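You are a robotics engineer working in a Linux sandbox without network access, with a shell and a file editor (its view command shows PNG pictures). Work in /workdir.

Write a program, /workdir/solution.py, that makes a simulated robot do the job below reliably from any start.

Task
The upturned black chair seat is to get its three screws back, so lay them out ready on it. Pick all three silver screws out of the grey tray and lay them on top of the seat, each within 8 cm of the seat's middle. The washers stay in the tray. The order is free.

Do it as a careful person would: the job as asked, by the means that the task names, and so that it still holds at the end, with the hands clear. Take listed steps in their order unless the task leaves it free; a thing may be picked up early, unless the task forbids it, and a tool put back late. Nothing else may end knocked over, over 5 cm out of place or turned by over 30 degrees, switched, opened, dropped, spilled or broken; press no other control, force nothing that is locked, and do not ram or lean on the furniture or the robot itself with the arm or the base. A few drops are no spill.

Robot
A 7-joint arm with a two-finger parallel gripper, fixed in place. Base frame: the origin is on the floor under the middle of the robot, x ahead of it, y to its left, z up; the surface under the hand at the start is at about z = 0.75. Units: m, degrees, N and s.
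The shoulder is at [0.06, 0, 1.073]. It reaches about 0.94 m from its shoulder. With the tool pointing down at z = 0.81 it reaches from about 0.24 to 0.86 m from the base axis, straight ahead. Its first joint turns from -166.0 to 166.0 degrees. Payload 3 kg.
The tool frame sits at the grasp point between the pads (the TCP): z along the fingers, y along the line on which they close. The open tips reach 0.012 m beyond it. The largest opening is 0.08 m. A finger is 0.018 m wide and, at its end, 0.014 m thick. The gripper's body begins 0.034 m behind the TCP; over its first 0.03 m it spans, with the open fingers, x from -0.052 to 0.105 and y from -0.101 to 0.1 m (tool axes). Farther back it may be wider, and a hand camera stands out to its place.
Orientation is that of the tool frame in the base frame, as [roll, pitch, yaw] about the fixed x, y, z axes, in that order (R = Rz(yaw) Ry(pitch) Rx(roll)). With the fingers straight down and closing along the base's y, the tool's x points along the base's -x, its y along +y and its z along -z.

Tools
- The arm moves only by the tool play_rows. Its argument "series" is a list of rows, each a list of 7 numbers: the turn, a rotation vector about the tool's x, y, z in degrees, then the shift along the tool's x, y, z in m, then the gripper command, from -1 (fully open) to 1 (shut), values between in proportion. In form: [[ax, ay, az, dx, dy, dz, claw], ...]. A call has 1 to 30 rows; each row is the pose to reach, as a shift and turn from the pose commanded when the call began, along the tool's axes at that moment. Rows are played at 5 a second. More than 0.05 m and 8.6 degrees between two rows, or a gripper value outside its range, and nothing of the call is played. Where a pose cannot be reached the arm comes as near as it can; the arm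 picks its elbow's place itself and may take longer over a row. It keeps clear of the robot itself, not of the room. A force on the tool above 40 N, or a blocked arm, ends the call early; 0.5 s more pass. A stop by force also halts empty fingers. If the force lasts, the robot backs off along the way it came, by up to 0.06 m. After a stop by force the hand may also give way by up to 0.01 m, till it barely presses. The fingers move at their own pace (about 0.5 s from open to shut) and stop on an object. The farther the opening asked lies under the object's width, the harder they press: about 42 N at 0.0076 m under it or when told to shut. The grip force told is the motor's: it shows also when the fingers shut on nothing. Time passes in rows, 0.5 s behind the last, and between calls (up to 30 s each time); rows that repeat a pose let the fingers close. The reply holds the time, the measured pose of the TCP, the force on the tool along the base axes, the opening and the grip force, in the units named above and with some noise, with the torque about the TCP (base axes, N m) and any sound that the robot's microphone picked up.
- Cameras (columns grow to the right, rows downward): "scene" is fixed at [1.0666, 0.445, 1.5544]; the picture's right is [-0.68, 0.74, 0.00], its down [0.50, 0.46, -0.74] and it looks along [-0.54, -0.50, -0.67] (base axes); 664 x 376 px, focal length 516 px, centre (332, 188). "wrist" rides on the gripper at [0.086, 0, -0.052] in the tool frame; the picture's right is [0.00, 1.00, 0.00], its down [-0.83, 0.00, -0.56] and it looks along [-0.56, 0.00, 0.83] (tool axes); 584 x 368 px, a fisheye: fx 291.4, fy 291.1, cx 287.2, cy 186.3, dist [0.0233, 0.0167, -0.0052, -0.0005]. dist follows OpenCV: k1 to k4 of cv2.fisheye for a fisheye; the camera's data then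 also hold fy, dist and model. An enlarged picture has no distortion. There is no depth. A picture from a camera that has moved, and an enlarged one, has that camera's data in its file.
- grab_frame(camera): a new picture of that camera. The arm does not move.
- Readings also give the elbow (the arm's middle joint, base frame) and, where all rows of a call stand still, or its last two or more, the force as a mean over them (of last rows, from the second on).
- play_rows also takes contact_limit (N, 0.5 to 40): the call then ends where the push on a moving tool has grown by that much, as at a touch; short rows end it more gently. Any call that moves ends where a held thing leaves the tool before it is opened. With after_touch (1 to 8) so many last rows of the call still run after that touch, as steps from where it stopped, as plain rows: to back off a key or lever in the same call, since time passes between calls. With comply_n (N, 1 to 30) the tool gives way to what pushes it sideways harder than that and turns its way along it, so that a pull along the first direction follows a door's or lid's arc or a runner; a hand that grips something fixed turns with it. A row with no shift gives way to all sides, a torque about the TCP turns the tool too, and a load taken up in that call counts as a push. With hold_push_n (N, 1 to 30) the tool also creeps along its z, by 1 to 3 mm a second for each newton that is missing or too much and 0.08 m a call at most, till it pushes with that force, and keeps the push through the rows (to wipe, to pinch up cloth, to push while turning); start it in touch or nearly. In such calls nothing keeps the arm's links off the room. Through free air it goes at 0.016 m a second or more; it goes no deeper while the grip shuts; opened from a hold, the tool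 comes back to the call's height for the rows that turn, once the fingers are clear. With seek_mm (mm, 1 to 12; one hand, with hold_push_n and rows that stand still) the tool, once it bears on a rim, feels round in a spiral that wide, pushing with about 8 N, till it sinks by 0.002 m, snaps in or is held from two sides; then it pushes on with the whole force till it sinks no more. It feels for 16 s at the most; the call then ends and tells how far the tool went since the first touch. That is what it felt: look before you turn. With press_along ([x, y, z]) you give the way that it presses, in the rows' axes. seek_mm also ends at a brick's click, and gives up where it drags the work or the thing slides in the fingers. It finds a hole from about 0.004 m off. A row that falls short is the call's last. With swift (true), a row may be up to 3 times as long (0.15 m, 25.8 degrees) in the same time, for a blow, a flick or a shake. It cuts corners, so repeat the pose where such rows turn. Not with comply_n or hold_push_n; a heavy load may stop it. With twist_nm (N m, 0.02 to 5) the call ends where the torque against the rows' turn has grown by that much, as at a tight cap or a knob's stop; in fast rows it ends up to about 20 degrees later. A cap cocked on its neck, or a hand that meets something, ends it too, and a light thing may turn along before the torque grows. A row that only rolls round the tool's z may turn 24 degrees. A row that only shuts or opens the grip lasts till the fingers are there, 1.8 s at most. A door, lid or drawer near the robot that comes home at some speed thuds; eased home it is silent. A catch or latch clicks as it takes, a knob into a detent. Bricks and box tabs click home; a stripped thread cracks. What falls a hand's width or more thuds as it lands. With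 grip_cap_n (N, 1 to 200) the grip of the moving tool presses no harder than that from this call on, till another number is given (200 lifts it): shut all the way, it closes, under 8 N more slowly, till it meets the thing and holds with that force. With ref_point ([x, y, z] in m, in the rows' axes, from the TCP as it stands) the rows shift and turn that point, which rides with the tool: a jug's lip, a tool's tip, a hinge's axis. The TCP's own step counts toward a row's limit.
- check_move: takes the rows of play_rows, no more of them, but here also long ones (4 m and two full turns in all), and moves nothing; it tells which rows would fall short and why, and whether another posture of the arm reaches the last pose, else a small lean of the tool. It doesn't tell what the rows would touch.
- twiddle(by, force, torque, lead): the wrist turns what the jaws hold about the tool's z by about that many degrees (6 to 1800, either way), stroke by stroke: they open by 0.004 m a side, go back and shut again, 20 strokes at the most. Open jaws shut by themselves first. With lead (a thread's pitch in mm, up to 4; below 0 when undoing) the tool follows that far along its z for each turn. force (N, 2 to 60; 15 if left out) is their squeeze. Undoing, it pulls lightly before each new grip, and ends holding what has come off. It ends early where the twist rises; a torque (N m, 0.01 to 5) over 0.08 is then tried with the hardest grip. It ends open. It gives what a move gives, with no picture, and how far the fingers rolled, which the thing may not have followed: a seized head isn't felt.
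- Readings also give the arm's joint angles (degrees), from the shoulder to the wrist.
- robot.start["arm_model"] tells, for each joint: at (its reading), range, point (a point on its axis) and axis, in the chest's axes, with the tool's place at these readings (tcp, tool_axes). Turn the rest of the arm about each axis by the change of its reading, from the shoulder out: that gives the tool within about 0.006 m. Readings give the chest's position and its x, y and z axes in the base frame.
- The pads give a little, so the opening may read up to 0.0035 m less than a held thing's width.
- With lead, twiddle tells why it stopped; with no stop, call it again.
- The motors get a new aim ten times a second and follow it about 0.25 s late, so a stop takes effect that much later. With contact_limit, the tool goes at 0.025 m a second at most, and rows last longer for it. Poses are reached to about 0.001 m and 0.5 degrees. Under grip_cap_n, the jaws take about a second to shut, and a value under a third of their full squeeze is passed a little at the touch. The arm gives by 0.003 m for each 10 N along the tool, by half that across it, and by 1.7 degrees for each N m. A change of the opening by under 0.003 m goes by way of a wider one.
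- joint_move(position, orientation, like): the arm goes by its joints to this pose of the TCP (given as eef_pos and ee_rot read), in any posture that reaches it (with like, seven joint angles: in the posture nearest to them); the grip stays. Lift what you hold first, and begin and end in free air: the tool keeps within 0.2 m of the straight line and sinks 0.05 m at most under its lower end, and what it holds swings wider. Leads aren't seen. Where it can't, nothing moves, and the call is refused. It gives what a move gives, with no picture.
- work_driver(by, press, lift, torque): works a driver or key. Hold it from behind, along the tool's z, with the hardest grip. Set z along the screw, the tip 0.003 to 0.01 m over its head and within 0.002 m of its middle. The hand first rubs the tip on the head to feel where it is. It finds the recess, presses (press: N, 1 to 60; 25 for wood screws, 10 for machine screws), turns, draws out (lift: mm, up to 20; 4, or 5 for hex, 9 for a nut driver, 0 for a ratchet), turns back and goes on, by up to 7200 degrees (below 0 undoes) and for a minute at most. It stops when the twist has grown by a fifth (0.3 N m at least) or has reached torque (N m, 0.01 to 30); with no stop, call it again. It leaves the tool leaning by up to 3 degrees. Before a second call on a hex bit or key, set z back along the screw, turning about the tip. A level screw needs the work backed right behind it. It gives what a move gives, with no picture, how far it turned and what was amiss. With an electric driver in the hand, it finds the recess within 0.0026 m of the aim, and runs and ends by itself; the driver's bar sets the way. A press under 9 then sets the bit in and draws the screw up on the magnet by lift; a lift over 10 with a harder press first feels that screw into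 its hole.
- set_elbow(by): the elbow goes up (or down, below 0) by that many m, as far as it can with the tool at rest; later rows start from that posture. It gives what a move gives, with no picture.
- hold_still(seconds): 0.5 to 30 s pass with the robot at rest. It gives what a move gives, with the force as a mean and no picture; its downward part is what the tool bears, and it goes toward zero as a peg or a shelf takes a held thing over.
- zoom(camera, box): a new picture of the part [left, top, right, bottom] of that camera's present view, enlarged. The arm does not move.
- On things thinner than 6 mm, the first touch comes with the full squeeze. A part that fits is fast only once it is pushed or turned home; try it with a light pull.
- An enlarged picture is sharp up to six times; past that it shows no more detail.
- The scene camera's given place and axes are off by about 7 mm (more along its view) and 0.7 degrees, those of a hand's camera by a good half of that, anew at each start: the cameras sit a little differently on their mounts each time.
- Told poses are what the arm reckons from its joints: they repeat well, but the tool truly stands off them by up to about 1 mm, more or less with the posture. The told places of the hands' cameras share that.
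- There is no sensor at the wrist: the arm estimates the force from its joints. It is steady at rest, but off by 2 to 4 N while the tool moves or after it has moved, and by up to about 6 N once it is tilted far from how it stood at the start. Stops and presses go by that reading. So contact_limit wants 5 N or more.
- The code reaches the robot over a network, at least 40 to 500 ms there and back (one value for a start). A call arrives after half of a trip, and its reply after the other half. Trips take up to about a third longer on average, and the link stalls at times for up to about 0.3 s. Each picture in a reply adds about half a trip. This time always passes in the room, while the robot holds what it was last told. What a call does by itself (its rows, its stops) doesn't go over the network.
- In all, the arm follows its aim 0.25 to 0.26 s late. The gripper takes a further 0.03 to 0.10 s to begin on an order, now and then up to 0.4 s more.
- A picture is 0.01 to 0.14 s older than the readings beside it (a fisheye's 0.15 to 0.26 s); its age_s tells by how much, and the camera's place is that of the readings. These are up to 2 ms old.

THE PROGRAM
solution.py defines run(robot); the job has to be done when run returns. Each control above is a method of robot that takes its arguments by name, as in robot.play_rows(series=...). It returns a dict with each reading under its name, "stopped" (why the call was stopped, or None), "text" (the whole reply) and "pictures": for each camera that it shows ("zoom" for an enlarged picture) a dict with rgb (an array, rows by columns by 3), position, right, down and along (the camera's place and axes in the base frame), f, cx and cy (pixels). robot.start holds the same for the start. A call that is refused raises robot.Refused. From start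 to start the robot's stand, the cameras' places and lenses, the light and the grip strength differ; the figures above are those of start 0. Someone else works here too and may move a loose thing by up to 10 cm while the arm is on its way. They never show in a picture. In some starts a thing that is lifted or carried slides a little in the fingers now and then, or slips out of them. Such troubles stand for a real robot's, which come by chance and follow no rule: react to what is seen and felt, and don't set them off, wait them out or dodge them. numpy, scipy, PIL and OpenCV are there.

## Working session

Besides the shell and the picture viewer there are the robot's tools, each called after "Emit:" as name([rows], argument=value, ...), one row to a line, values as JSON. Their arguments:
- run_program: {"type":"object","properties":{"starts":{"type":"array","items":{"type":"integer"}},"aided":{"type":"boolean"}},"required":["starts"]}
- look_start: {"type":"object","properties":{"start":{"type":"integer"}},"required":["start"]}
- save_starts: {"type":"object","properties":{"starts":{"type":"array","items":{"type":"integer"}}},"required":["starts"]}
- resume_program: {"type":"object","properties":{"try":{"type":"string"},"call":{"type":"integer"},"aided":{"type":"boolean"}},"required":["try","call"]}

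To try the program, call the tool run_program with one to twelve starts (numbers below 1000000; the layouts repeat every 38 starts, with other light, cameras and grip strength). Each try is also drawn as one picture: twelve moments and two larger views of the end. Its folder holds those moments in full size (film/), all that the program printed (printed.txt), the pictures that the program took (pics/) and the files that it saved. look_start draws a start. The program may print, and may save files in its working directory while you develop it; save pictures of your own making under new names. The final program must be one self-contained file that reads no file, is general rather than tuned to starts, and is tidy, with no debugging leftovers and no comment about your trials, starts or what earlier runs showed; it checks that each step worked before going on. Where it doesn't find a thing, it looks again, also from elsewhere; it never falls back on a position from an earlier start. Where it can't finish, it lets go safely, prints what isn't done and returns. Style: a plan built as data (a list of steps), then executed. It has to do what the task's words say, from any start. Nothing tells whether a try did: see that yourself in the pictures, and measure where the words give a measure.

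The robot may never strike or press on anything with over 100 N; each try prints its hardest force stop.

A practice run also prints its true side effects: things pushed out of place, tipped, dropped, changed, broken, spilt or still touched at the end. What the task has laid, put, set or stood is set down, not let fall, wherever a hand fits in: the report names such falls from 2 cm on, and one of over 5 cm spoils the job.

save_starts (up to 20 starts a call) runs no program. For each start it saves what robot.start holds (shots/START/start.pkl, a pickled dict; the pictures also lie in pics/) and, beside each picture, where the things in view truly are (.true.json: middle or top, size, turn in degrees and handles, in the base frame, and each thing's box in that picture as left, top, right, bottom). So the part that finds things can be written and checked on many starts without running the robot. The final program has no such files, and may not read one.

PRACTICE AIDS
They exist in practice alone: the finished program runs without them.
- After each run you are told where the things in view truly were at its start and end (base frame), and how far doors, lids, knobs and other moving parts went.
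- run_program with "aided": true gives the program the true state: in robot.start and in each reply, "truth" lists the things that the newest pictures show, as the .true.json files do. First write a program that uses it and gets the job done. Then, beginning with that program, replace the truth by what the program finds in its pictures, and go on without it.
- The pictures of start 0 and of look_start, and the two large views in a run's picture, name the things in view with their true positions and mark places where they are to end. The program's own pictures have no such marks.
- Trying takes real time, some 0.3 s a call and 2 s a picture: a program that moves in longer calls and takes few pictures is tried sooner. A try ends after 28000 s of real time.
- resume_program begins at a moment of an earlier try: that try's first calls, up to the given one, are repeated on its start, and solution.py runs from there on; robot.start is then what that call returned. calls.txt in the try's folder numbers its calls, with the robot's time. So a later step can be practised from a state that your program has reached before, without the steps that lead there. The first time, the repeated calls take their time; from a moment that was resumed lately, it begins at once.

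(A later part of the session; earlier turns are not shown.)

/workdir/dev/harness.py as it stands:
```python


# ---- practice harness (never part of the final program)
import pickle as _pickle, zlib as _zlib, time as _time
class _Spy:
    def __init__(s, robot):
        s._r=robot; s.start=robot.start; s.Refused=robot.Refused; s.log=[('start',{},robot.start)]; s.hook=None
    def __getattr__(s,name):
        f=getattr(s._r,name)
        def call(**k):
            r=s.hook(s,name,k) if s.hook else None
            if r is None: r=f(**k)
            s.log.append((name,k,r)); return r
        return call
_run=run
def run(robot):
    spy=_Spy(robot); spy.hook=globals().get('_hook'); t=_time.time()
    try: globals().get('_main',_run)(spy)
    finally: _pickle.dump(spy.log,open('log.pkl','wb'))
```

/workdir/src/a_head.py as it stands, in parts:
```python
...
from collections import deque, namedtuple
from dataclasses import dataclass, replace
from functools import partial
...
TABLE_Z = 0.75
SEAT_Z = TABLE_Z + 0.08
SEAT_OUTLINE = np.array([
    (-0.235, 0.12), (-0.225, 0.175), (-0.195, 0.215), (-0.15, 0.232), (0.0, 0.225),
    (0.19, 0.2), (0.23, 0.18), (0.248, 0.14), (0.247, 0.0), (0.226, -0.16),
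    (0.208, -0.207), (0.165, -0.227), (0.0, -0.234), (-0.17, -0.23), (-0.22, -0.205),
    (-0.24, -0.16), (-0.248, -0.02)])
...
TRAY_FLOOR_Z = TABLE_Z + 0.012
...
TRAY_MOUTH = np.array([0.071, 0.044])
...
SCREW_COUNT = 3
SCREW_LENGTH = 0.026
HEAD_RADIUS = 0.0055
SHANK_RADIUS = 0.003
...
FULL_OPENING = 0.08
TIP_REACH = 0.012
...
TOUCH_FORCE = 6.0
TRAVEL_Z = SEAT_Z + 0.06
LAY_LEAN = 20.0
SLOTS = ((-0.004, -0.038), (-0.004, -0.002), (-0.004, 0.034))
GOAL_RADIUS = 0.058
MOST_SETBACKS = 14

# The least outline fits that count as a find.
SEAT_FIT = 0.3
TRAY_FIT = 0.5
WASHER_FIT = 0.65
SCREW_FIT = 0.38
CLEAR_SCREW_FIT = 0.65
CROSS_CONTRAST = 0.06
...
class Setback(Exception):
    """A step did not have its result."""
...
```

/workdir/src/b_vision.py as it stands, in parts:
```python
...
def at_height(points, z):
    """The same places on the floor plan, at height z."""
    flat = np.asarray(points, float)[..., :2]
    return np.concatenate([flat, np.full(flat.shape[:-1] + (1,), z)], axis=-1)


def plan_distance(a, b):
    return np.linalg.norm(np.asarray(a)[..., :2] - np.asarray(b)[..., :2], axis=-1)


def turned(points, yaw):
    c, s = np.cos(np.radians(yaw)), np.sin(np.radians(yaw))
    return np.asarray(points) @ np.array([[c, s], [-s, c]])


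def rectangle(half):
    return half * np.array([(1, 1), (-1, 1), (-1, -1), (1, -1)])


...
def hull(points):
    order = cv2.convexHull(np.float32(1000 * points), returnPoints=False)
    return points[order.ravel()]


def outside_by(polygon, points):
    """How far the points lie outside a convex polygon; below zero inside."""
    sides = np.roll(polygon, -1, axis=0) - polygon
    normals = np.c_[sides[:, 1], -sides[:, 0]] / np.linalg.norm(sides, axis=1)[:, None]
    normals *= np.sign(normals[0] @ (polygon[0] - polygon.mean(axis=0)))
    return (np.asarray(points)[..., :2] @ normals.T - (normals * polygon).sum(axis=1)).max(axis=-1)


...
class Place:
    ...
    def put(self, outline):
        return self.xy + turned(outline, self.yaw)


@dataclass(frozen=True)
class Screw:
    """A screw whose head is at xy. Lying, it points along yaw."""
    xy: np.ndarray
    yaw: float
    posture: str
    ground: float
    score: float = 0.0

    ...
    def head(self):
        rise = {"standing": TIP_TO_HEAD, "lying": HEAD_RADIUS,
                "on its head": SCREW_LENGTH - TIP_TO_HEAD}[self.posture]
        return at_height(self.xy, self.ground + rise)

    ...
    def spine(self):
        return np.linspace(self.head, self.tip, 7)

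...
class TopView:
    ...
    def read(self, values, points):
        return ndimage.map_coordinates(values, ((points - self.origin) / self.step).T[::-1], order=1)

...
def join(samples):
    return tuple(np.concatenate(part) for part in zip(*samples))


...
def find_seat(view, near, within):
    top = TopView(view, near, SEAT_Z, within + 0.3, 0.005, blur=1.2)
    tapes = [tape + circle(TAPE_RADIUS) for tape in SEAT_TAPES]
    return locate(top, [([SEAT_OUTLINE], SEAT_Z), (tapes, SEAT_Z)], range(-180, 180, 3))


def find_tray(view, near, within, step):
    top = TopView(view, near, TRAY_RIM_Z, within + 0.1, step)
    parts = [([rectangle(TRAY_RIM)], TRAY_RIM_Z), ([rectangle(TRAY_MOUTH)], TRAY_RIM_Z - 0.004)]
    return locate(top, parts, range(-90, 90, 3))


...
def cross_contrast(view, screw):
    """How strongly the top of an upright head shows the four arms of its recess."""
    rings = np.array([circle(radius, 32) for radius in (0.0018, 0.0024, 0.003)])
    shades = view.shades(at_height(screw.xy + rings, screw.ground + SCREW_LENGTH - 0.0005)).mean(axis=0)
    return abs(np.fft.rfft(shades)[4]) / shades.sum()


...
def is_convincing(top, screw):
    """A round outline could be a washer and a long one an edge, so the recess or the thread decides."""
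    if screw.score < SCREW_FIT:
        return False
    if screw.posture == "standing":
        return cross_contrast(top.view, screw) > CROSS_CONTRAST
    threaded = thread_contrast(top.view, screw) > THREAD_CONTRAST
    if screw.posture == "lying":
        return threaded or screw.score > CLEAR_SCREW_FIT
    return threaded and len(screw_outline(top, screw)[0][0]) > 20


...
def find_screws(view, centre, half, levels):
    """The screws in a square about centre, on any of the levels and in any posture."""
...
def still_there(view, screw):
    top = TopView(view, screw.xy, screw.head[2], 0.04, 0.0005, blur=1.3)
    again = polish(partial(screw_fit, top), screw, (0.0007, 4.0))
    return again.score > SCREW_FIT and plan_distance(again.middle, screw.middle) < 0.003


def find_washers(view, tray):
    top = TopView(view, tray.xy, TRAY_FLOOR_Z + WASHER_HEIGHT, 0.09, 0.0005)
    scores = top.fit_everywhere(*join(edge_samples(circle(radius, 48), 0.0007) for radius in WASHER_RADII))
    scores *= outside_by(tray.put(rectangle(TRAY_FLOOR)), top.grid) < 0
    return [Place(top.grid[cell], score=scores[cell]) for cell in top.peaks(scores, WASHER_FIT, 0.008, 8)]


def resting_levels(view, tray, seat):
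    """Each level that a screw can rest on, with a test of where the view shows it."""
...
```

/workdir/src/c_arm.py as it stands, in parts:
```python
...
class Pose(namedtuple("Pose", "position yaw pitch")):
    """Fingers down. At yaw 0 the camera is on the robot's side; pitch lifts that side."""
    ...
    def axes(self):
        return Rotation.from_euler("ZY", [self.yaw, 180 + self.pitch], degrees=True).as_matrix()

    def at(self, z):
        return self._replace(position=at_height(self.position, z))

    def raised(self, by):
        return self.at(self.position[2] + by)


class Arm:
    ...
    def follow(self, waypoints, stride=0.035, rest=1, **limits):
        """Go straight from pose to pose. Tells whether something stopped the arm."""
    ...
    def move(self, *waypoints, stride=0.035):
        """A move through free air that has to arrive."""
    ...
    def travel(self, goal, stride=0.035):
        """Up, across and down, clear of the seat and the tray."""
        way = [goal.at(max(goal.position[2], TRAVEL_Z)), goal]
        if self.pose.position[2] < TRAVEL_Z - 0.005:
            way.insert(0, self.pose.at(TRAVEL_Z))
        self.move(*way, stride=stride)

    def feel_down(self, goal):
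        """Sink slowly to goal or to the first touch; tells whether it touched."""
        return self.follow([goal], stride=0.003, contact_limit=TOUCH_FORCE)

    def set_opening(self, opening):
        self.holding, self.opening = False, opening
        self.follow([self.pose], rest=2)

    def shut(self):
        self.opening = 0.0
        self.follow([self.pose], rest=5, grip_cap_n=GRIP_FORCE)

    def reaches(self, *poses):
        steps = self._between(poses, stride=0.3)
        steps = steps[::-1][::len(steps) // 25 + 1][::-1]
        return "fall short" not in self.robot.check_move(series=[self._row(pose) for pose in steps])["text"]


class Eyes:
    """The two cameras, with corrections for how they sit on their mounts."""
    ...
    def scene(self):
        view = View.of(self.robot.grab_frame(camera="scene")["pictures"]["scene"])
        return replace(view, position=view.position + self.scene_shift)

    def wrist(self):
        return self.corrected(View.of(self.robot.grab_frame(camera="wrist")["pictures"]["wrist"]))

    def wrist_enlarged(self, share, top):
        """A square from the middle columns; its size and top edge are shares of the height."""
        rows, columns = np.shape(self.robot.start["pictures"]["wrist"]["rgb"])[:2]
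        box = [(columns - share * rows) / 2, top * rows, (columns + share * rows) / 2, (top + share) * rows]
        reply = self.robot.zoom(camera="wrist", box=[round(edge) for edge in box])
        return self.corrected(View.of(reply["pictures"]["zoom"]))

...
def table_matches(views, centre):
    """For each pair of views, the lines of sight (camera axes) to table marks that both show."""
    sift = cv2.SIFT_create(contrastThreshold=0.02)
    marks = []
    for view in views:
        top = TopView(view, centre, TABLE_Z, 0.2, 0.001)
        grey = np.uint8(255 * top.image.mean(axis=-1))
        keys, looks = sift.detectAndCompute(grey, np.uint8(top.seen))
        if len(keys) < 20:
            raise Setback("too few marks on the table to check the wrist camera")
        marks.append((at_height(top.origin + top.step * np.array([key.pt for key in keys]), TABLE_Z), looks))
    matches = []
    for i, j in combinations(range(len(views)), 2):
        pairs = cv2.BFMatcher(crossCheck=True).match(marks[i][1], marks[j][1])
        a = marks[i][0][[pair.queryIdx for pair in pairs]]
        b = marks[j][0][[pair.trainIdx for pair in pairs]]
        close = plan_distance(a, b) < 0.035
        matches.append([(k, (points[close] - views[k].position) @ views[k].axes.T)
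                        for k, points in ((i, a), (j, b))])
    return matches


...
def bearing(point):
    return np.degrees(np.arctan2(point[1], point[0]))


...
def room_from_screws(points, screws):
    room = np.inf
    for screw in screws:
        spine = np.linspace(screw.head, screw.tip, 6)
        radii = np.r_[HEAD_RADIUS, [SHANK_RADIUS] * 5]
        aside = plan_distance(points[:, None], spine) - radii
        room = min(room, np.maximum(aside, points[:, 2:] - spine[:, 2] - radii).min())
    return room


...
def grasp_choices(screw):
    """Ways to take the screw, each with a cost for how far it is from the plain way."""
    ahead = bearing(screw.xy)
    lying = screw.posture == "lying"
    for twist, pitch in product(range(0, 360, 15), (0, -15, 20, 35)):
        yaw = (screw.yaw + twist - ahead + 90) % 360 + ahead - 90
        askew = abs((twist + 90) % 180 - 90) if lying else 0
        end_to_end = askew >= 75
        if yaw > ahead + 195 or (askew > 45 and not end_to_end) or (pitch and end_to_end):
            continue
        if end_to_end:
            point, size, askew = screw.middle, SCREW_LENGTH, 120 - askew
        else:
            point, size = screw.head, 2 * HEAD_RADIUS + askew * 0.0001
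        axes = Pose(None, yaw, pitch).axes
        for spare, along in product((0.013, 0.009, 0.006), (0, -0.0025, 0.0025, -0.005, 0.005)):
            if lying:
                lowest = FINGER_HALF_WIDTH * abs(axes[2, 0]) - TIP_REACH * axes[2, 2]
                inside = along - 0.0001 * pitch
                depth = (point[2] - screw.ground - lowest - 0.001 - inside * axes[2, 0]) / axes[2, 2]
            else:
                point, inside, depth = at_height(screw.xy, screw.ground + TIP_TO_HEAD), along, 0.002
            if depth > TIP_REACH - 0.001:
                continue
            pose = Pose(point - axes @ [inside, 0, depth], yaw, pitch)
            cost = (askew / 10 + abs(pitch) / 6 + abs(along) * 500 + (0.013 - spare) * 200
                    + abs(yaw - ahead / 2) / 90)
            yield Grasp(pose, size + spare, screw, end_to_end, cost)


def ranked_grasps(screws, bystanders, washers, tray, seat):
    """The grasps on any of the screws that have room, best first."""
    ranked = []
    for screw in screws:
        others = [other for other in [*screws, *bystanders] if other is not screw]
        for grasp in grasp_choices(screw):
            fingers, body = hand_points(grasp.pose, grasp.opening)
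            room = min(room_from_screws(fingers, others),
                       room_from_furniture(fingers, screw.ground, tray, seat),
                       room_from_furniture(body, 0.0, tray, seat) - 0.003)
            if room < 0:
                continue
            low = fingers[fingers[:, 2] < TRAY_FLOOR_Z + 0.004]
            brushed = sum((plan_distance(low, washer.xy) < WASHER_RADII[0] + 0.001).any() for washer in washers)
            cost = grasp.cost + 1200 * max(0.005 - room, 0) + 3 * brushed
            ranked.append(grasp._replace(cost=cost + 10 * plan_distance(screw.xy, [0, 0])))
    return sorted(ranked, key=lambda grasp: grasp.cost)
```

View /workdir/v/m.png

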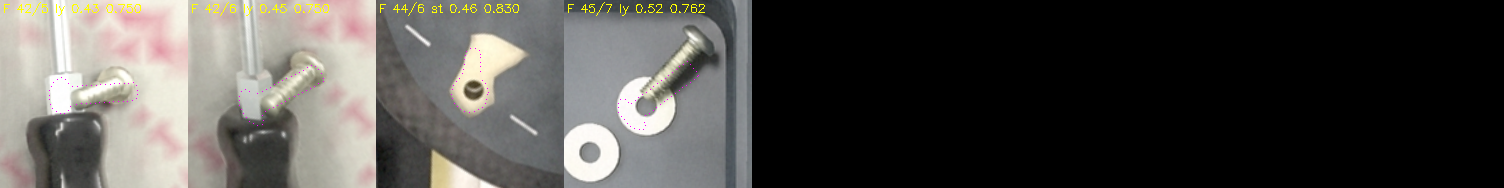

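```bash
cd /workdir && python - <<'E'
s=open('src/b_vision.py').read()
s=s.replace("return cross_contrast(top.view, screw) > CROSS_CONTRAST","return screw.score > STANDING_SCREW_FIT and cross_contrast(top.view, screw) > CROSS_CONTRAST")
open('src/b_vision.py','w').write(s)
s=open('src/a_head.py').read()
s=s.replace("CLEAR_SCREW_FIT = 0.65","STANDING_SCREW_FIT = 0.52\nCLEAR_SCREW_FIT = 0.65")
s=s.replace("SEAT_FIT = 0.3\n","SEAT_FIT = 0.33\n")
s=s.replace("""LAY_LEAN = 20.0
""","""TIP_CLEARANCE = 0.0022
LAY_LEAN = 20.0
""")
s=s.replace("GOAL_RADIUS = 0.058\n","SPOT_RADIUS = 0.05\nGOAL_RADIUS = 0.058\n")
open('src/a_head.py','w').write(s)

s=open('src/c_arm.py').read()
s=s.replace('''    def feel_down(self, goal):
        """Sink slowly to goal or to the first touch; tells whether it touched."""
        return self.follow([goal], stride=0.003, contact_limit=TOUCH_FORCE)
''','''    def rise(self):
        if self.pose.position[2] < TRAVEL_Z - 0.005:
            self.move(self.pose.at(TRAVEL_Z), stride=0.012)

    def travel_open(self, goal):
        """The fingers open wide once they are clear, which takes them out of the picture."""
        self.rise()
        self.opening = FULL_OPENING
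        self.travel(goal)

    def feel_down(self, goal, expected_z):
        """Sink slowly to goal or to a touch; a touch above expected_z has to be felt twice."""
        for _ in range(2):
            touched = self.follow([goal], stride=0.003, contact_limit=TOUCH_FORCE)
            if not touched or self.pose.position[2] < expected_z:
                break
        return touched
''')
s=s.replace('''        way = [goal.at(max(goal.position[2], TRAVEL_Z)), goal]
        if self.pose.position[2] < TRAVEL_Z - 0.005:
            way.insert(0, self.pose.at(TRAVEL_Z))
        self.move(*way, stride=stride)
''','''        self.rise()
        self.move(goal.at(max(goal.position[2], TRAVEL_Z)), goal, stride=stride)
''')
s=s.replace("lowest - 0.001 - inside","lowest - TIP_CLEARANCE - inside")
s=s.replace('''        spine = np.linspace(screw.head, screw.tip, 6)
        radii = np.r_[HEAD_RADIUS, [SHANK_RADIUS] * 5]
''','''        spine = screw.spine
        radii = np.r_[HEAD_RADIUS, [SHANK_RADIUS] * (len(spine) - 1)]
''')
s=s.replace('''def ranked_grasps(screws, bystanders, washers, tray, seat):
    """The grasps on any of the screws that have room, best first."""
    ranked = []
    for screw in screws:
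        others = [other for other in [*screws, *bystanders] if other is not screw]
''','''def alike(a, b):
    return (plan_distance(a.pose.position, b.pose.position) < 0.006
            and abs((a.pose.yaw - b.pose.yaw + 90) % 180 - 90) < 20)


def ranked_grasps(wanted, screws, washers, tray, seat, failed):
    """The grasps on any wanted screw that have room, best first."""
    ranked = []
    for screw in wanted:
        others = [other for other in screws if other is not screw]
''')
s=s.replace('''            cost = grasp.cost + 1200 * max(0.005 - room, 0) + 3 * brushed
            ranked.append(grasp._replace(cost=cost + 10 * plan_distance(screw.xy, [0, 0])))
''','''            cost = (grasp.cost + 1200 * max(0.005 - room, 0) + 2 * brushed - 5 * screw.score
                    + 6 * sum(alike(grasp, other) for other in failed))
            ranked.append(grasp._replace(cost=cost))
''')
open('src/c_arm.py','w').write(s)
E
cat > src/d_job.py <<'E'


def free_spots(seat, screws):
    """Spots about the seat's middle, best first: clear of other screws and near one of the slots."""
    offsets = np.array([offset for offset in product(np.arange(-24, 25) * 0.002, repeat=2)
                        if np.hypot(*offset) < SPOT_RADIUS])
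    cost = np.min([plan_distance(offsets, slot) + 0.003 * rank for rank, slot in enumerate(SLOTS)], axis=0)
    for screw in screws:
        apart = abs(seat.xy + offsets[:, None] - screw.spine[:, :2])
        cost += 20 * np.maximum((SPOT_HALF_SIZE - apart).min(axis=-1).max(axis=-1), 0)
    return seat.xy + offsets[np.argsort(cost)]


def tipping_poses(touch, lean, depth):
    """The hand's way as it lowers the head of a leaning screw round its tip, toward the robot."""
    head = touch.position + depth * touch.axes[:, 2]
    start = np.radians(lean)
    length = (head[2] - SEAT_Z - 0.001) / np.cos(start)
    lowest = TIP_REACH - depth + TIP_CLEARANCE - 0.001
    if length * np.cos(start) < lowest + 0.002:
        return []
    tip = head - length * np.array([-np.sin(start), 0, np.cos(start)])
    poses = []
    for share in np.linspace(0, 1, 9)[1:]:
        angle = start + share * (np.arccos(lowest / length) - start)
        pose = Pose(tip + length * np.array([-np.sin(angle), 0, np.cos(angle)]), 0.0, touch.pitch * (1 - share))
        poses.append(pose._replace(position=pose.position - depth * pose.axes[:, 2]))
    return poses


# ---------------------------------------------------------------- the job

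class Job:
    """What is known so far, and the steps. Each step raises Setback unless it had its result."""

    def __init__(self, robot):
        self.arm, self.eyes = Arm(robot), Eyes(robot)
        self.tray = self.seat = None
        self.calibrated = False
        self.setbacks = 0
        self.survey_bearings = deque([None, 0, 45, -30])
        self.washer_count = None
        self.laid = []          # where screws were set down, in the seat's own axes
        self.on_seat = []       # the screws last seen about the seat's middle
        self.leads = []         # places outside the tray where a screw was seen or lost
        self.lost_at = None
        self.doubted = []       # screws that the last look before a grip did not show
        self.failed = []        # grasps that were blocked or took no screw
        self.grasp = None

    # Looking

    def survey(self):
        """Rough places: from the scene camera, else from the wrist camera held high."""
        middle = np.array([0.6, 0.0])
        for _ in range(len(self.survey_bearings)):
            way = self.survey_bearings[0]
            self.survey_bearings.rotate(-1)
            if way is not None:
                self.arm.travel_open(Pose(at_height(turned([0.45, 0], way), OVERVIEW_Z), way, 10))
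            view = self.eyes.scene() if way is None else self.eyes.wrist()
            self.tray = self.tray or if_it_fits(find_tray(view, middle, 0.55, 0.003), TRAY_FIT)
            self.seat = self.seat or if_it_fits(find_seat(view, middle, 0.5), SEAT_FIT)
            if self.tray and self.seat:
                return
        raise Setback(f"the {'seat' if self.tray else 'tray'} is not to be seen")

    def calibrate(self):
        turn = LOOK_TURNS[self.setbacks % len(LOOK_TURNS)] / 2
        shots = []
        for yaw, pitch, ahead in ((-40, 0, 0.02), (50, 0, 0.02), (0, 25, 0.04)):
            self.arm.travel_open(Pose(at_height(self.tray.xy + [ahead, 0], SEAT_Z + 0.11), yaw + turn, pitch))
            shots.append((self.eyes.wrist(), self.arm.pose.position, self.arm.axes))
        self.eyes.calibrate(shots, self.tray.xy + [0.08, 0])
        self.calibrated = True

    def overview(self):
        """Measure the seat and the tray from above, and set the scene camera by the seat."""
        between = (self.tray.xy + 2 * self.seat.xy) / 3
        way = bearing(between)
        for back in (0.17, 0.08):
            self.arm.travel_open(Pose(at_height(between - turned([back, 0], way), OVERVIEW_Z), way, 10))
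            view = self.eyes.wrist()
            seat = if_it_fits(find_seat(view, self.seat.xy, 0.15), SEAT_FIT)
            if seat:
                break
        self.seat = seat
        if not seat:
            raise Setback("the seat is not where it was")
        self.tray = if_it_fits(find_tray(view, self.tray.xy, 0.15, 0.002), TRAY_FIT) or self.tray
        from_scene = if_it_fits(find_seat(self.eyes.scene(), seat.xy, 0.06), SEAT_FIT)
        if from_scene:
            self.eyes.scene_shift += at_height(seat.xy - from_scene.xy, 0)

    def _close_view(self, point, attempt):
        """An enlarged picture from above the point; each attempt turns the hand another way."""
        on_seat = outside_by(self.seat.put(hull(SEAT_OUTLINE)), point) < 0
        z = max(TRAVEL_Z, (SEAT_Z if on_seat else TRAY_FLOOR_Z) + 0.125)
        pitch, ahead = (20, 0.04) if np.hypot(*point) < 0.7 else (0, -0.01)
        yaw = LOOK_TURNS[attempt % len(LOOK_TURNS)]
        place = point + turned([ahead, 0], yaw)
        place *= min(1, FARTHEST_LOOK / np.hypot(*place))
        self.arm.travel_open(Pose(at_height(place, z), yaw, pitch))
        return self.eyes.wrist_enlarged(0.8, 0)

    def _tray_view(self, attempt):
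        for _ in range(2):
            view, expected = self._close_view(self.tray.xy, attempt), self.tray.xy
            self.tray = (if_it_fits(find_tray(view, expected, 0.02, 0.001), TRAY_FIT)
                         or if_it_fits(find_tray(self.eyes.wrist(), expected, 0.15, 0.002), TRAY_FIT))
            if not self.tray:
                raise Setback("the tray is not where it was")
            if plan_distance(self.tray.xy, expected) < 0.025:
                break
        return view

    def _screws_in(self, view, point):
        """All the screws about the point, and those of them that still have to be laid."""
        screws = find_screws(view, point, LOOK_HALF_WIDTH, resting_levels(view, self.tray, self.seat))
        laid = self._laid_among(screws)
        loose = [screw for screw in screws if not any(screw is other for other in laid)]
        self.leads = [lead for lead in self.leads if plan_distance(lead, point) > 0.05]
        self.leads += [screw.xy for screw in loose if screw.ground != TRAY_FLOOR_Z]
        return screws, loose

    def _laid_among(self, screws):
        """The screws that lie where they were set down, near enough to the seat's middle."""
        free = [screw for screw in screws if screw.posture == "lying" and screw.ground == SEAT_Z
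                and plan_distance(screw.middle, self.seat.xy) < GOAL_RADIUS]
        laid = []
        for offset in self.laid:
            gaps = [plan_distance(screw.middle, self.seat.put(offset)) for screw in free]
            if gaps and min(gaps) < 0.018:
                laid.append(free.pop(np.argmin(gaps)))
        return laid

    def _search_points(self):
        """A grid along the way from the tray to the seat, nearest first to where a screw was lost."""
        run = self.seat.xy - self.tray.xy
        length = np.linalg.norm(run)
        grid = product(np.linspace(-0.1, length + 0.1, round(length / 0.11) + 3), (0, -0.12, 0.12))
        points = self.tray.xy + turned(list(grid), bearing(run))
        start = self.tray.xy if self.lost_at is None else self.lost_at
        return sorted(points, key=lambda point: plan_distance(point, start))

    def find_screw(self):
        """Choose the next screw and a grasp: where one was seen or lost, in the tray, or round about."""
        for point in [*self.leads, None, *self._search_points()]:
            washers = []
            if point is None or outside_by(self.tray.put(rectangle(TRAY_MOUTH)), point) < 0:
                view, point = self._tray_view(self.setbacks), self.tray.xy
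                washers = find_washers(view, self.tray)
                self.washer_count = self.washer_count or len(washers)
            else:
                view = self._close_view(point, self.setbacks)
            screws, loose = self._screws_in(view, point)
            grasps = ranked_grasps(loose, screws, washers, self.tray, self.seat, self.failed)
            for grasp in grasps[:5] + grasps[5::len(grasps) // 20 + 1]:
                if self.arm.reaches(hover_over(grasp), grasp.pose):
                    self.grasp = grasp
                    return
        raise Setback("no screw to be seen that the fingers can get at")

    # Picking

    def approach(self):
        """Hover over the screw and see that it is still there, unless two looks have agreed on it."""
        screw = self.grasp.screw
        self.arm.opening = self.grasp.opening
        self.arm.travel(hover_over(self.grasp))
        if any(plan_distance(screw.middle, other.middle) < 0.003 for other in self.doubted):
            return
        if not still_there(self.eyes.wrist_enlarged(0.5, 0.3), screw):
            self.doubted.append(screw)
            raise Setback("the screw is not where it was seen")

    def grip(self):
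        arm, grasp = self.arm, self.grasp
        least_z = grasp.pose.position[2] + 0.002
        touched = arm.feel_down(grasp.pose, least_z)
        if arm.pose.position[2] > least_z:
            self.failed.append(grasp)
            raise Setback("the fingers met something on their way down")
        if touched:
            arm.move(arm.pose.raised(0.001))
        arm.shut()
        widest = (SCREW_LENGTH if grasp.end_to_end else 2 * HEAD_RADIUS) + 0.004
        if not SHANK_RADIUS < arm.width < widest:
            self.failed.append(grasp)
            arm.set_opening(grasp.opening)
            raise Setback("the fingers did not close on one screw")
        arm.holding = True
        self.leads = [lead for lead in self.leads if plan_distance(lead, grasp.screw.xy) > 0.008]
        self.on_seat = [other for other in self.on_seat if plan_distance(other.xy, grasp.screw.xy) > 0.008]

    def lift(self):
        self.arm.rise()

    # Laying

    def _laying_pose(self):
        """Over a free spot in reach: an upright screw leans with its tip away from the robot."""
        upright = self.grasp.screw.posture != "lying"
        pitch = max(self.grasp.pose.pitch - LAY_LEAN, -LAY_LEAN) if upright else 0.0
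        spots = free_spots(self.seat, self.on_seat)
        while len(spots):
            pose = Pose(at_height(spots[0], TRAVEL_Z), 90.0 if self.grasp.end_to_end else 0.0, pitch)
            if self.arm.reaches(pose, pose.at(SEAT_Z + TIP_REACH)):
                return pose
            spots = spots[np.hypot(*spots.T) < np.hypot(*spots[0]) - 0.005]
        raise Setback("the seat's middle is out of reach")

    def carry(self):
        """Bring the screw over the seat, and follow the seat if it has been moved meanwhile."""
        for _ in range(3):
            self.arm.travel(self._laying_pose(), stride=0.025)
            seen = if_it_fits(find_seat(self.eyes.scene(), self.seat.xy, 0.15), SEAT_FIT)
            if not seen or plan_distance(seen.xy, self.seat.xy) < 0.015:
                return
            before, self.seat = self.seat, seen
            self.on_seat += [replace(screw, xy=seen.put(before.own(screw.xy)), yaw=screw.yaw + seen.yaw - before.yaw)
                             for screw in self.on_seat]

    def lay(self):
        arm, grasp = self.arm, self.grasp
        highest_z = SEAT_Z + SCREW_LENGTH + TIP_REACH
        arm.move(arm.pose.at(highest_z + 0.004), stride=0.01)
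        if not arm.feel_down(arm.pose.at(SEAT_Z), highest_z) or arm.pose.position[2] > highest_z:
            raise Setback("the seat was not felt at its height")
        if grasp.screw.posture == "standing":
            depth = (grasp.screw.head - grasp.pose.position) @ grasp.pose.axes[:, 2]
            poses = tipping_poses(arm.pose, grasp.pose.pitch - arm.pose.pitch, depth)
            arm.holding = False
            if poses:
                arm.follow(poses, contact_limit=2 * TOUCH_FORCE)
        self.laid.append(self.seat.own(arm.pose.position[:2] + [0.004, 0]))
        arm.set_opening(grasp.opening - 0.004)
        arm.rise()

    def inspect(self):
        """See that every screw set down so far lies there, within reach of the seat's middle."""
        expected = len(self.laid)
        for attempt in range(3):
            view = self._close_view(self.seat.xy, attempt)
            self.on_seat, loose = self._screws_in(view, self.seat.xy)
            laid = self._laid_among(self.on_seat)
            if len(laid) == expected or len(self.on_seat) >= expected:
                break
        self.laid = [self.seat.own(screw.middle[:2]) for screw in laid]
        if len(laid) < expected:
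            self.lost_at = self.seat.xy
            raise Setback("a screw does not lie where it should")

    # Ending

    def check_washers(self):
        for attempt in range(3):
            if len(find_washers(self._tray_view(attempt), self.tray)) >= self.washer_count:
                return
        print("Not done: fewer washers are to be seen in the tray than at first.")

    def withdraw(self):
        self.arm.travel_open(self.arm.pose.at(max(self.arm.pose.position[2], SEAT_Z + 0.2)))

    def note(self, trouble):
        self.setbacks += 1
        if isinstance(trouble, Slipped):
            self.lost_at = self.arm.pose.position[:2]
            self.leads.insert(0, self.lost_at)

    def let_go(self):
        """Set down what is held, right below the hand, and draw back."""
        with suppress(Setback, self.arm.robot.Refused):
            if self.arm.holding:
                self.arm.feel_down(self.arm.pose.at(TABLE_Z), np.inf)
                self.arm.set_opening(self.grasp.opening)
        with suppress(Setback, self.arm.robot.Refused):
            self.withdraw()


Step = namedtuple("Step", "name action")

SURVEY = Step("find the tray and the seat", Job.survey)
CALIBRATE = Step("check the wrist camera", Job.calibrate)
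OVERVIEW = Step("measure the seat and the tray", Job.overview)
PICK = [Step("find a screw", Job.find_screw),
        Step("approach the screw", Job.approach),
        Step("grip the screw", Job.grip),
        Step("lift the screw", Job.lift)]
PLACE = [Step("carry the screw to the seat", Job.carry),
         Step("lay the screw down", Job.lay)]
INSPECT = [OVERVIEW, Step("inspect the screws on the seat", Job.inspect)]
FINISH = [Step("check the washers", Job.check_washers), *INSPECT, Step("withdraw", Job.withdraw)]


def build_plan(job):
    """The steps that are still to do."""
    to_lay = SCREW_COUNT - len(job.laid)
    if job.arm.holding:
        plan, to_lay = PLACE + INSPECT, to_lay - 1
    else:
        plan = [SURVEY] * (not (job.tray and job.seat)) + [CALIBRATE] * (not job.calibrated) + [OVERVIEW]
    return plan + (PICK + PLACE + INSPECT) * to_lay + FINISH


def run(robot):
    job = Job(robot)
    plan = build_plan(job)
    while plan:
        step = plan.pop(0)
        try:
            step.action(job)
        except (Setback, robot.Refused) as trouble:
            print(f"Setback in '{step.name}': {trouble}")
            job.note(trouble)
            if job.setbacks > MOST_SETBACKS:
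                job.let_go()
                print(f"Not done: {len(job.laid)} of {SCREW_COUNT} screws are laid; gave up at '{step.name}'.")
                return
            plan = build_plan(job)
    print(f"Done: {len(job.laid)} screws lie on the seat,",
          ", ".join(f"{100 * np.hypot(*offset):.1f}" for offset in job.laid), "cm from its middle.")
E
python - <<'E'
s=open('/workdir/src/b_vision.py').read()
s=s.replace('''        return self.xy + turned(outline, self.yaw)

''','''        return self.xy + turned(outline, self.yaw)

    def own(self, points):
        """Points in the thing's own axes."""
        return turned(points - self.xy, -self.yaw)


def if_it_fits(place, least):
    return place if place.score >= least else None

''')
open('/workdir/src/b_vision.py','w').write(s)
s=open('/workdir/src/c_arm.py').read()
s=s.replace('''def alike(a, b):''','''def hover_over(grasp):
    return grasp.pose.at(max(grasp.pose.position[2] + 0.045, SEAT_Z + 0.015))


def alike(a, b):''')
open('/workdir/src/c_arm.py','w').write(s)
s=open('/workdir/src/a_head.py').read()
s=s.replace("from dataclasses","from contextlib import suppress\nfrom dataclasses")
s=s.replace("TIP_CLEARANCE = 0.0022\n","OVERVIEW_Z = TABLE_Z + 0.4\nLOOK_TURNS = (0, 40, -35, 75)\nLOOK_HALF_WIDTH = 0.09\nFARTHEST_LOOK = 0.82\nTIP_CLEARANCE = 0.0022\n")
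s=s.replace("SPOT_RADIUS = 0.05\n","SPOT_HALF_SIZE = np.array([0.036, 0.03])\nSPOT_RADIUS = 0.05\n")
open('/workdir/src/a_head.py','w').write(s)
E
cat > dev/trace.py <<'E'


# ---- practice tracing
import time as _t
def _wrap(name):
    f=getattr(Job,name)
    def g(self,*a,**k):
        t=_t.process_time()
        try: return f(self,*a,**k)
        finally:
            p=self.arm.pose; extra=''
            if name in('survey','overview','carry'): extra=' '.join(f'{n}={np.round(q.xy,3)} {q.yaw:.0f} {q.score:.2f}' for n,q in (('tray',self.tray),('seat',self.seat)) if q)+f' shift={np.round(self.eyes.scene_shift[:2],3)}'
            if name=='find_screw' and self.grasp: g_=self.grasp; extra=f'{g_.screw.posture} {np.round(g_.screw.middle,4)} yaw {g_.screw.yaw:.0f} s {g_.screw.score:.2f} grasp yaw {g_.pose.yaw:.0f} p {g_.pose.pitch} open {g_.opening:.3f} e2e {g_.end_to_end} cost {g_.cost:.1f}'
            if name=='inspect': extra=str([(s.posture[:2],np.round(s.middle[:2],3).tolist(),round(s.score,2)) for s in self.on_seat])
            print(f'[{name} {_t.process_time()-t:.0f}s tcp {np.round(p.position,3)} w {self.arm.width:.4f}]',extra)
    g.__name__=name
    return g
_W={getattr(Job,n):_wrap(n) for n in ('survey','calibrate','overview','find_screw','approach','grip','lift','carry','lay','inspect','check_washers','withdraw')}
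_bp=build_plan
def build_plan(job): return [Step(s.name,_W[s.action]) for s in _bp(job)]
E
cat > mk.sh <<'E'
#!/bin/bash
# usage: mk.sh [extra dev files]
cd /workdir; cat src/a_head.py src/b_vision.py src/c_arm.py src/d_job.py > dev/full.py; cat src/a_head.py src/b_vision.py > dev/vis.py
cat dev/full.py "$@" > solution.py; python -c "import ast;ast.parse(open('solution.py').read())" && wc -l solution.py
E
chmod +x mk.sh; ./mk.sh dev/trace.py dev/harness.py; python -m pyflakes dev/full.py 2>&1 | head
```

```text
1091 solution.py
python3.13: No module named pyflakes
```

Emit:
run_program(starts=[50])

```text
start 50: the program ran to its end; ended at 179 s after 86 calls; force stops 0; side effects: none; picture: runs/009_start50/film.png
truly, at the start (base frame, m): screw middle [0.425, 0.255, 0.775], turned -90.0 degrees; chair seat centre top [0.793, -0.083, 0.83], turned -90.0 degrees; screw middle [0.445, 0.255, 0.775], turned -90.0 degrees; screw middle [0.465, 0.245, 0.775], turned -90.0 degrees; washer middle [0.408, 0.246, 0.763], turned -30.0 degrees; screw tray middle [0.45, 0.25, 0.77], turned -90.0 degrees; washer middle [0.476, 0.253, 0.763], turned -70.0 degrees; washer middle [0.493, 0.239, 0.763], turned -50.0 degrees
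truly, at the end (base frame, m): screw middle [0.768, -0.105, 0.834], turned -95.0 degrees; chair seat centre top [0.793, -0.083, 0.83], turned -90.0 degrees; screw middle [0.769, -0.066, 0.834], turned -86.0 degrees; screw middle [0.77, -0.032, 0.834], turned -95.0 degrees; chair seat middle [0.778, -0.068, 0.79], turned -90.0 degrees; flat screwdriver middle [0.768, -0.342, 0.764], turned 6.0 degrees; washer middle [0.767, 0.217, 0.751], turned -90.0 degrees
truly, parts that move: rocking housing turns from 0 (shut) to 12 (open) degrees: -0 at the start, -0 to -0 on the way, -0 at the end; tension knob turns from 0 (shut) to 2160 (open) degrees: 720 at the start, 720 to 720 on the way, 720 at the end
0.775 ] yaw 4 s 0.94 grasp yaw 4 p 0 open 0.024 e2e False cost -4.6
[approach 0s tcp [0.426 0.255 0.844] w 0.0240] 
[grip 0s tcp [0.426 0.255 0.788] w 0.0105] 
[lift 0s tcp [0.426 0.255 0.89 ] w 0.0105] 
[carry 1s tcp [ 0.773 -0.105  0.89 ] w 0.0105] tray=[0.45 0.25] 0 0.86 seat=[ 0.777 -0.067] -0 0.64 shift=[0.001 0.014]
[lay 0s tcp [ 0.761 -0.105  0.89 ] w 0.0204] 
[overview 2s tcp [0.499 0.028 1.15 ] w 0.0801] tray=[0.45  0.249] -0 0.71 seat=[ 0.778 -0.065] -0 0.68 shift=[0.002 0.015]
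[inspect 2s tcp [ 0.768 -0.064  0.955] w 0.0801] [('ly', [0.768, -0.104], np.float64(0.64))]
[find_screw 6s tcp [0.491 0.25  0.89 ] w 0.0801] standing [0.4457 0.255  0.775 ] yaw 7 s 0.94 grasp yaw -8 p 0 open 0.024 e2e False cost -4.4
[approach 0s tcp [0.446 0.254 0.845] w 0.0240] 
[grip 0s tcp [0.445 0.255 0.787] w 0.0105] 
[lift 0s tcp [0.445 0.255 0.89 ] w 0.0105] 
[carry 1s tcp [ 0.774 -0.067  0.891] w 0.0105] tray=[0.45 0.25] 0 0.86 seat=[ 0.778 -0.065] -0 0.68 shift=[0.002 0.015]
[lay 0s tcp [ 0.763 -0.067  0.89 ] w 0.0204] 
[overview 2s tcp [0.498 0.029 1.15 ] w 0.0795] tray=[0.45  0.248] 0 0.72 seat=[ 0.778 -0.066] 0 0.69 shift=[0.002 0.015]
[inspect 1s tcp [ 0.769 -0.065  0.954] w 0.0795] [('ly', [0.77, -0.066], np.float64(0.68)), ('ly', [0.768, -0.103], np.float64(0.49))]
[find_screw 5s tcp [0.49  0.248 0.889] w 0.0795] standing [0.4652 0.2447 0.775 ] yaw 15 s 0.75 grasp yaw 15 p 0 open 0.024 e2e False cost -3.7
[approach 0s tcp [0.466 0.245 0.845] w 0.0237] 
[grip 0s tcp [0.465 0.244 0.788] w 0.0102] 
[lift 0s tcp [0.464 0.244 0.89 ] w 0.0102] 
[carry 1s tcp [ 0.776 -0.032  0.89 ] w 0.0102] tray=[0.45 0.25] 0 0.87 seat=[ 0.778 -0.066] 0 0.69 shift=[0.002 0.015]
[lay 0s tcp [ 0.764 -0.032  0.89 ] w 0.0204] 
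[overview 2s tcp [0.498 0.028 1.15 ] w 0.0801] tray=[0.45  0.249] 0 0.71 seat=[ 0.778 -0.066] -0 0.68 shift=[0.002 0.016]
[inspect 2s tcp [ 0.768 -0.065  0.955] w 0.0801] [('ly', [0.769, -0.065], np.float64(0.67)), ('ly', [0.771, -0.032], np.float64(0.66)), ('ly', [0.768, -0.105], np.float64(0.63))]
[check_washers 1s tcp [0.49  0.248 0.89 ] w 0.0801] 
[overview 2s tcp [0.5   0.029 1.15 ] w 0.0801] tray=[0.45  0.249] 0 0.71 seat=[ 0.778 -0.065] 0 0.69 shift=[0.001 0.016]
[inspect 2s tcp [ 0.768 -0.064  0.954] w 0.0801] [('ly', [0.769, -0.065], np.float64(0.7)), ('ly', [0.767, -0.105], np.float64(0.64)), ('ly', [0.773, -0.031], np.float64(0.56))]
[withdraw 0s tcp [ 0.768 -0.064  1.03 ] w 0.0801] 
Done: 3 screws lie on the seat, 4.1, 0.9, 3.4 cm from its middle.
```

View /workdir/runs/009_start50/film.png

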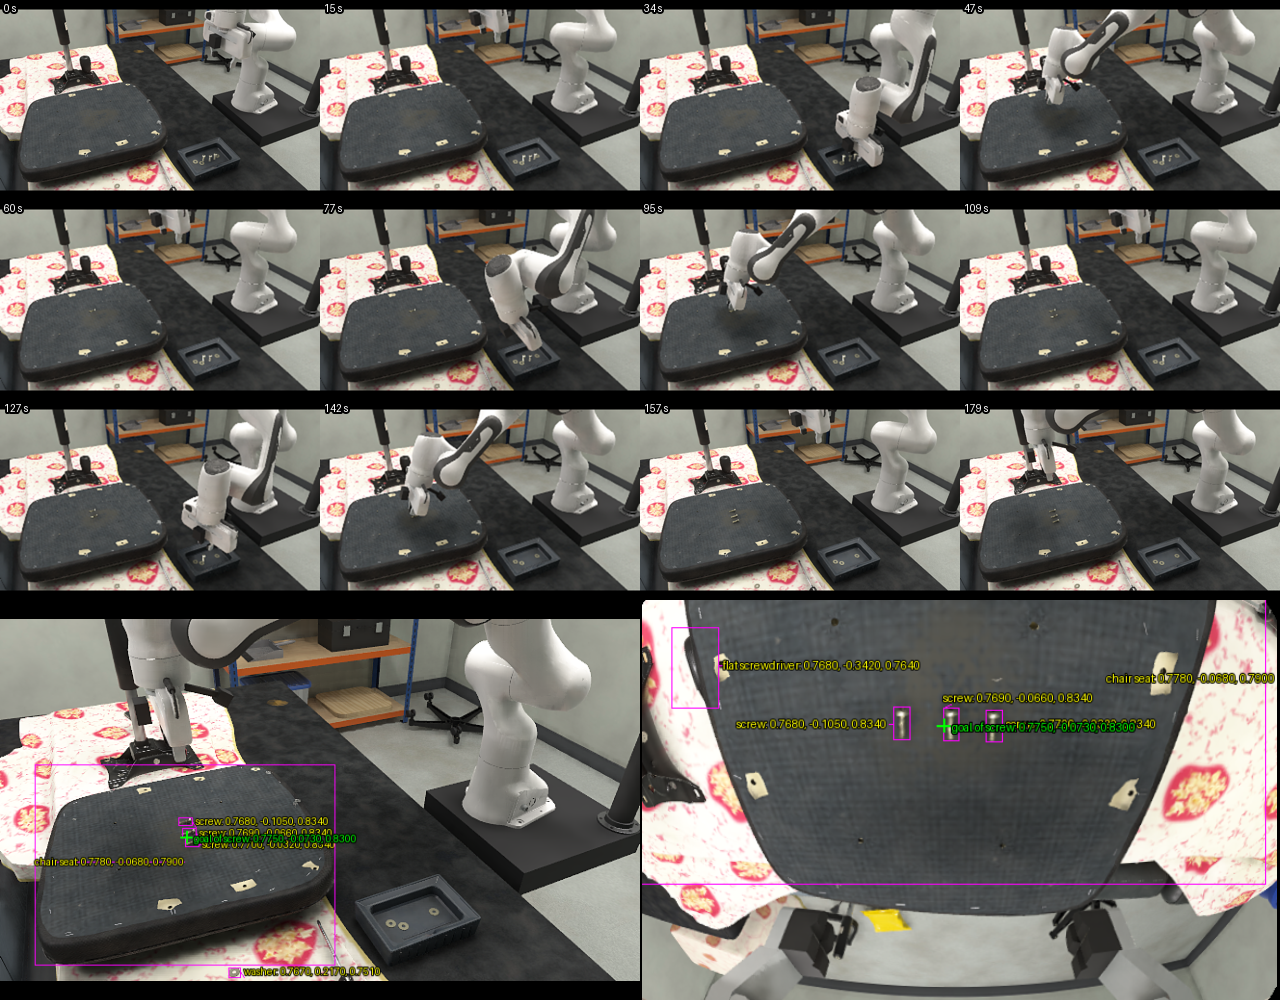

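```bash
cd /workdir && head -8 runs/009_start50/printed.txt; ls runs/009_start50 runs/009_start50/pics | head -50; du -sh runs; df -h . | tail -1
```

```text
[survey 2s tcp [0.361 0.139 1.088] w 0.0801] tray=[0.45  0.245] 0 0.73 seat=[ 0.777 -0.081] 0 0.70 shift=[0. 0.]
[calibrate 0s tcp [0.49  0.244 0.94 ] w 0.0801] 
[overview 2s tcp [0.497 0.02  1.149] w 0.0801] tray=[0.45  0.248] 0 0.72 seat=[ 0.777 -0.067] -0 0.64 shift=[0.001 0.014]
[find_screw 7s tcp [0.489 0.248 0.889] w 0.0801] standing [0.4255 0.2552 0.775 ] yaw 4 s 0.94 grasp yaw 4 p 0 open 0.024 e2e False cost -4.6
[approach 0s tcp [0.426 0.255 0.844] w 0.0240] 
[grip 0s tcp [0.426 0.255 0.788] w 0.0105] 
[lift 0s tcp [0.426 0.255 0.89 ] w 0.0105] 
[carry 1s tcp [ 0.773 -0.105  0.89 ] w 0.0105] tray=[0.45 0.25] 0 0.86 seat=[ 0.777 -0.067] -0 0.64 shift=[0.001 0.014]
runs/009_start50:
calls.txt
film
film.png
log.pkl
pics
printed.txt
solution.py

runs/009_start50/pics:
000_scene.json
000_scene.png
000_wrist.json
000_wrist.png
001_scene.json
001_scene.png
003_wrist.json
003_wrist.png
006_wrist.json
006_wrist.png
008_wrist.json
008_wrist.png
011_wrist.json
011_wrist.png
012_scene.json
012_scene.png
014_zoom.json
014_zoom.png
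018_zoom.json
018_zoom.png
029_scene.json
029_scene.png
038_wrist.json
038_wrist.png
039_scene.json
039_scene.png
041_zoom.json
041_zoom.png
044_zoom.json
044_zoom.png
048_zoom.json
048_zoom.png
059_scene.json
059_scene.png
068_wrist.json
068_wrist.png
069_scene.json
069_scene.png
071_zoom.json
071_zoom.png
735M	runs
/dev/vda        252G  2.2G   79G   3% /
```

```bash
cd /workdir && python - <<'E'
s=open('dev/trace.py').read()
s=s.replace("            print(f'[{name}","            _tr(f'[{name}")
s=s.replace("import time as _t\n","import time as _t, builtins as _b\ndef _tr(*a):\n    with open('trace.txt','a') as f: _b.print(*a,file=f)\ndef print(*a): _tr(*a); _b.print(*a)\n")
s=s.replace("            if name=='inspect'","            if name=='calibrate': extra=str([self.eyes.wrist_shift.round(5).tolist(),self.eyes.wrist_error.round(5).tolist()])\n            if name=='inspect'")
s=s.replace("round(s.score,2)) for","round(float(s.score),2)) for")
s=s.replace("f'[{name} {_t","f'[{len(self.arm.robot.log)-1} {name} {_t")
open('dev/trace.py','w').write(s)
s=open('dev/harness.py').read()
s=s.replace("s.log.append((name,k,r)); return r","s.log.append((name,k,{a:b for a,b in r.items() if a!='pictures'})); return r")
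open('dev/harness.py','w').write(s)
E
./mk.sh dev/trace.py dev/harness.py
```

```text
1095 solution.py
```

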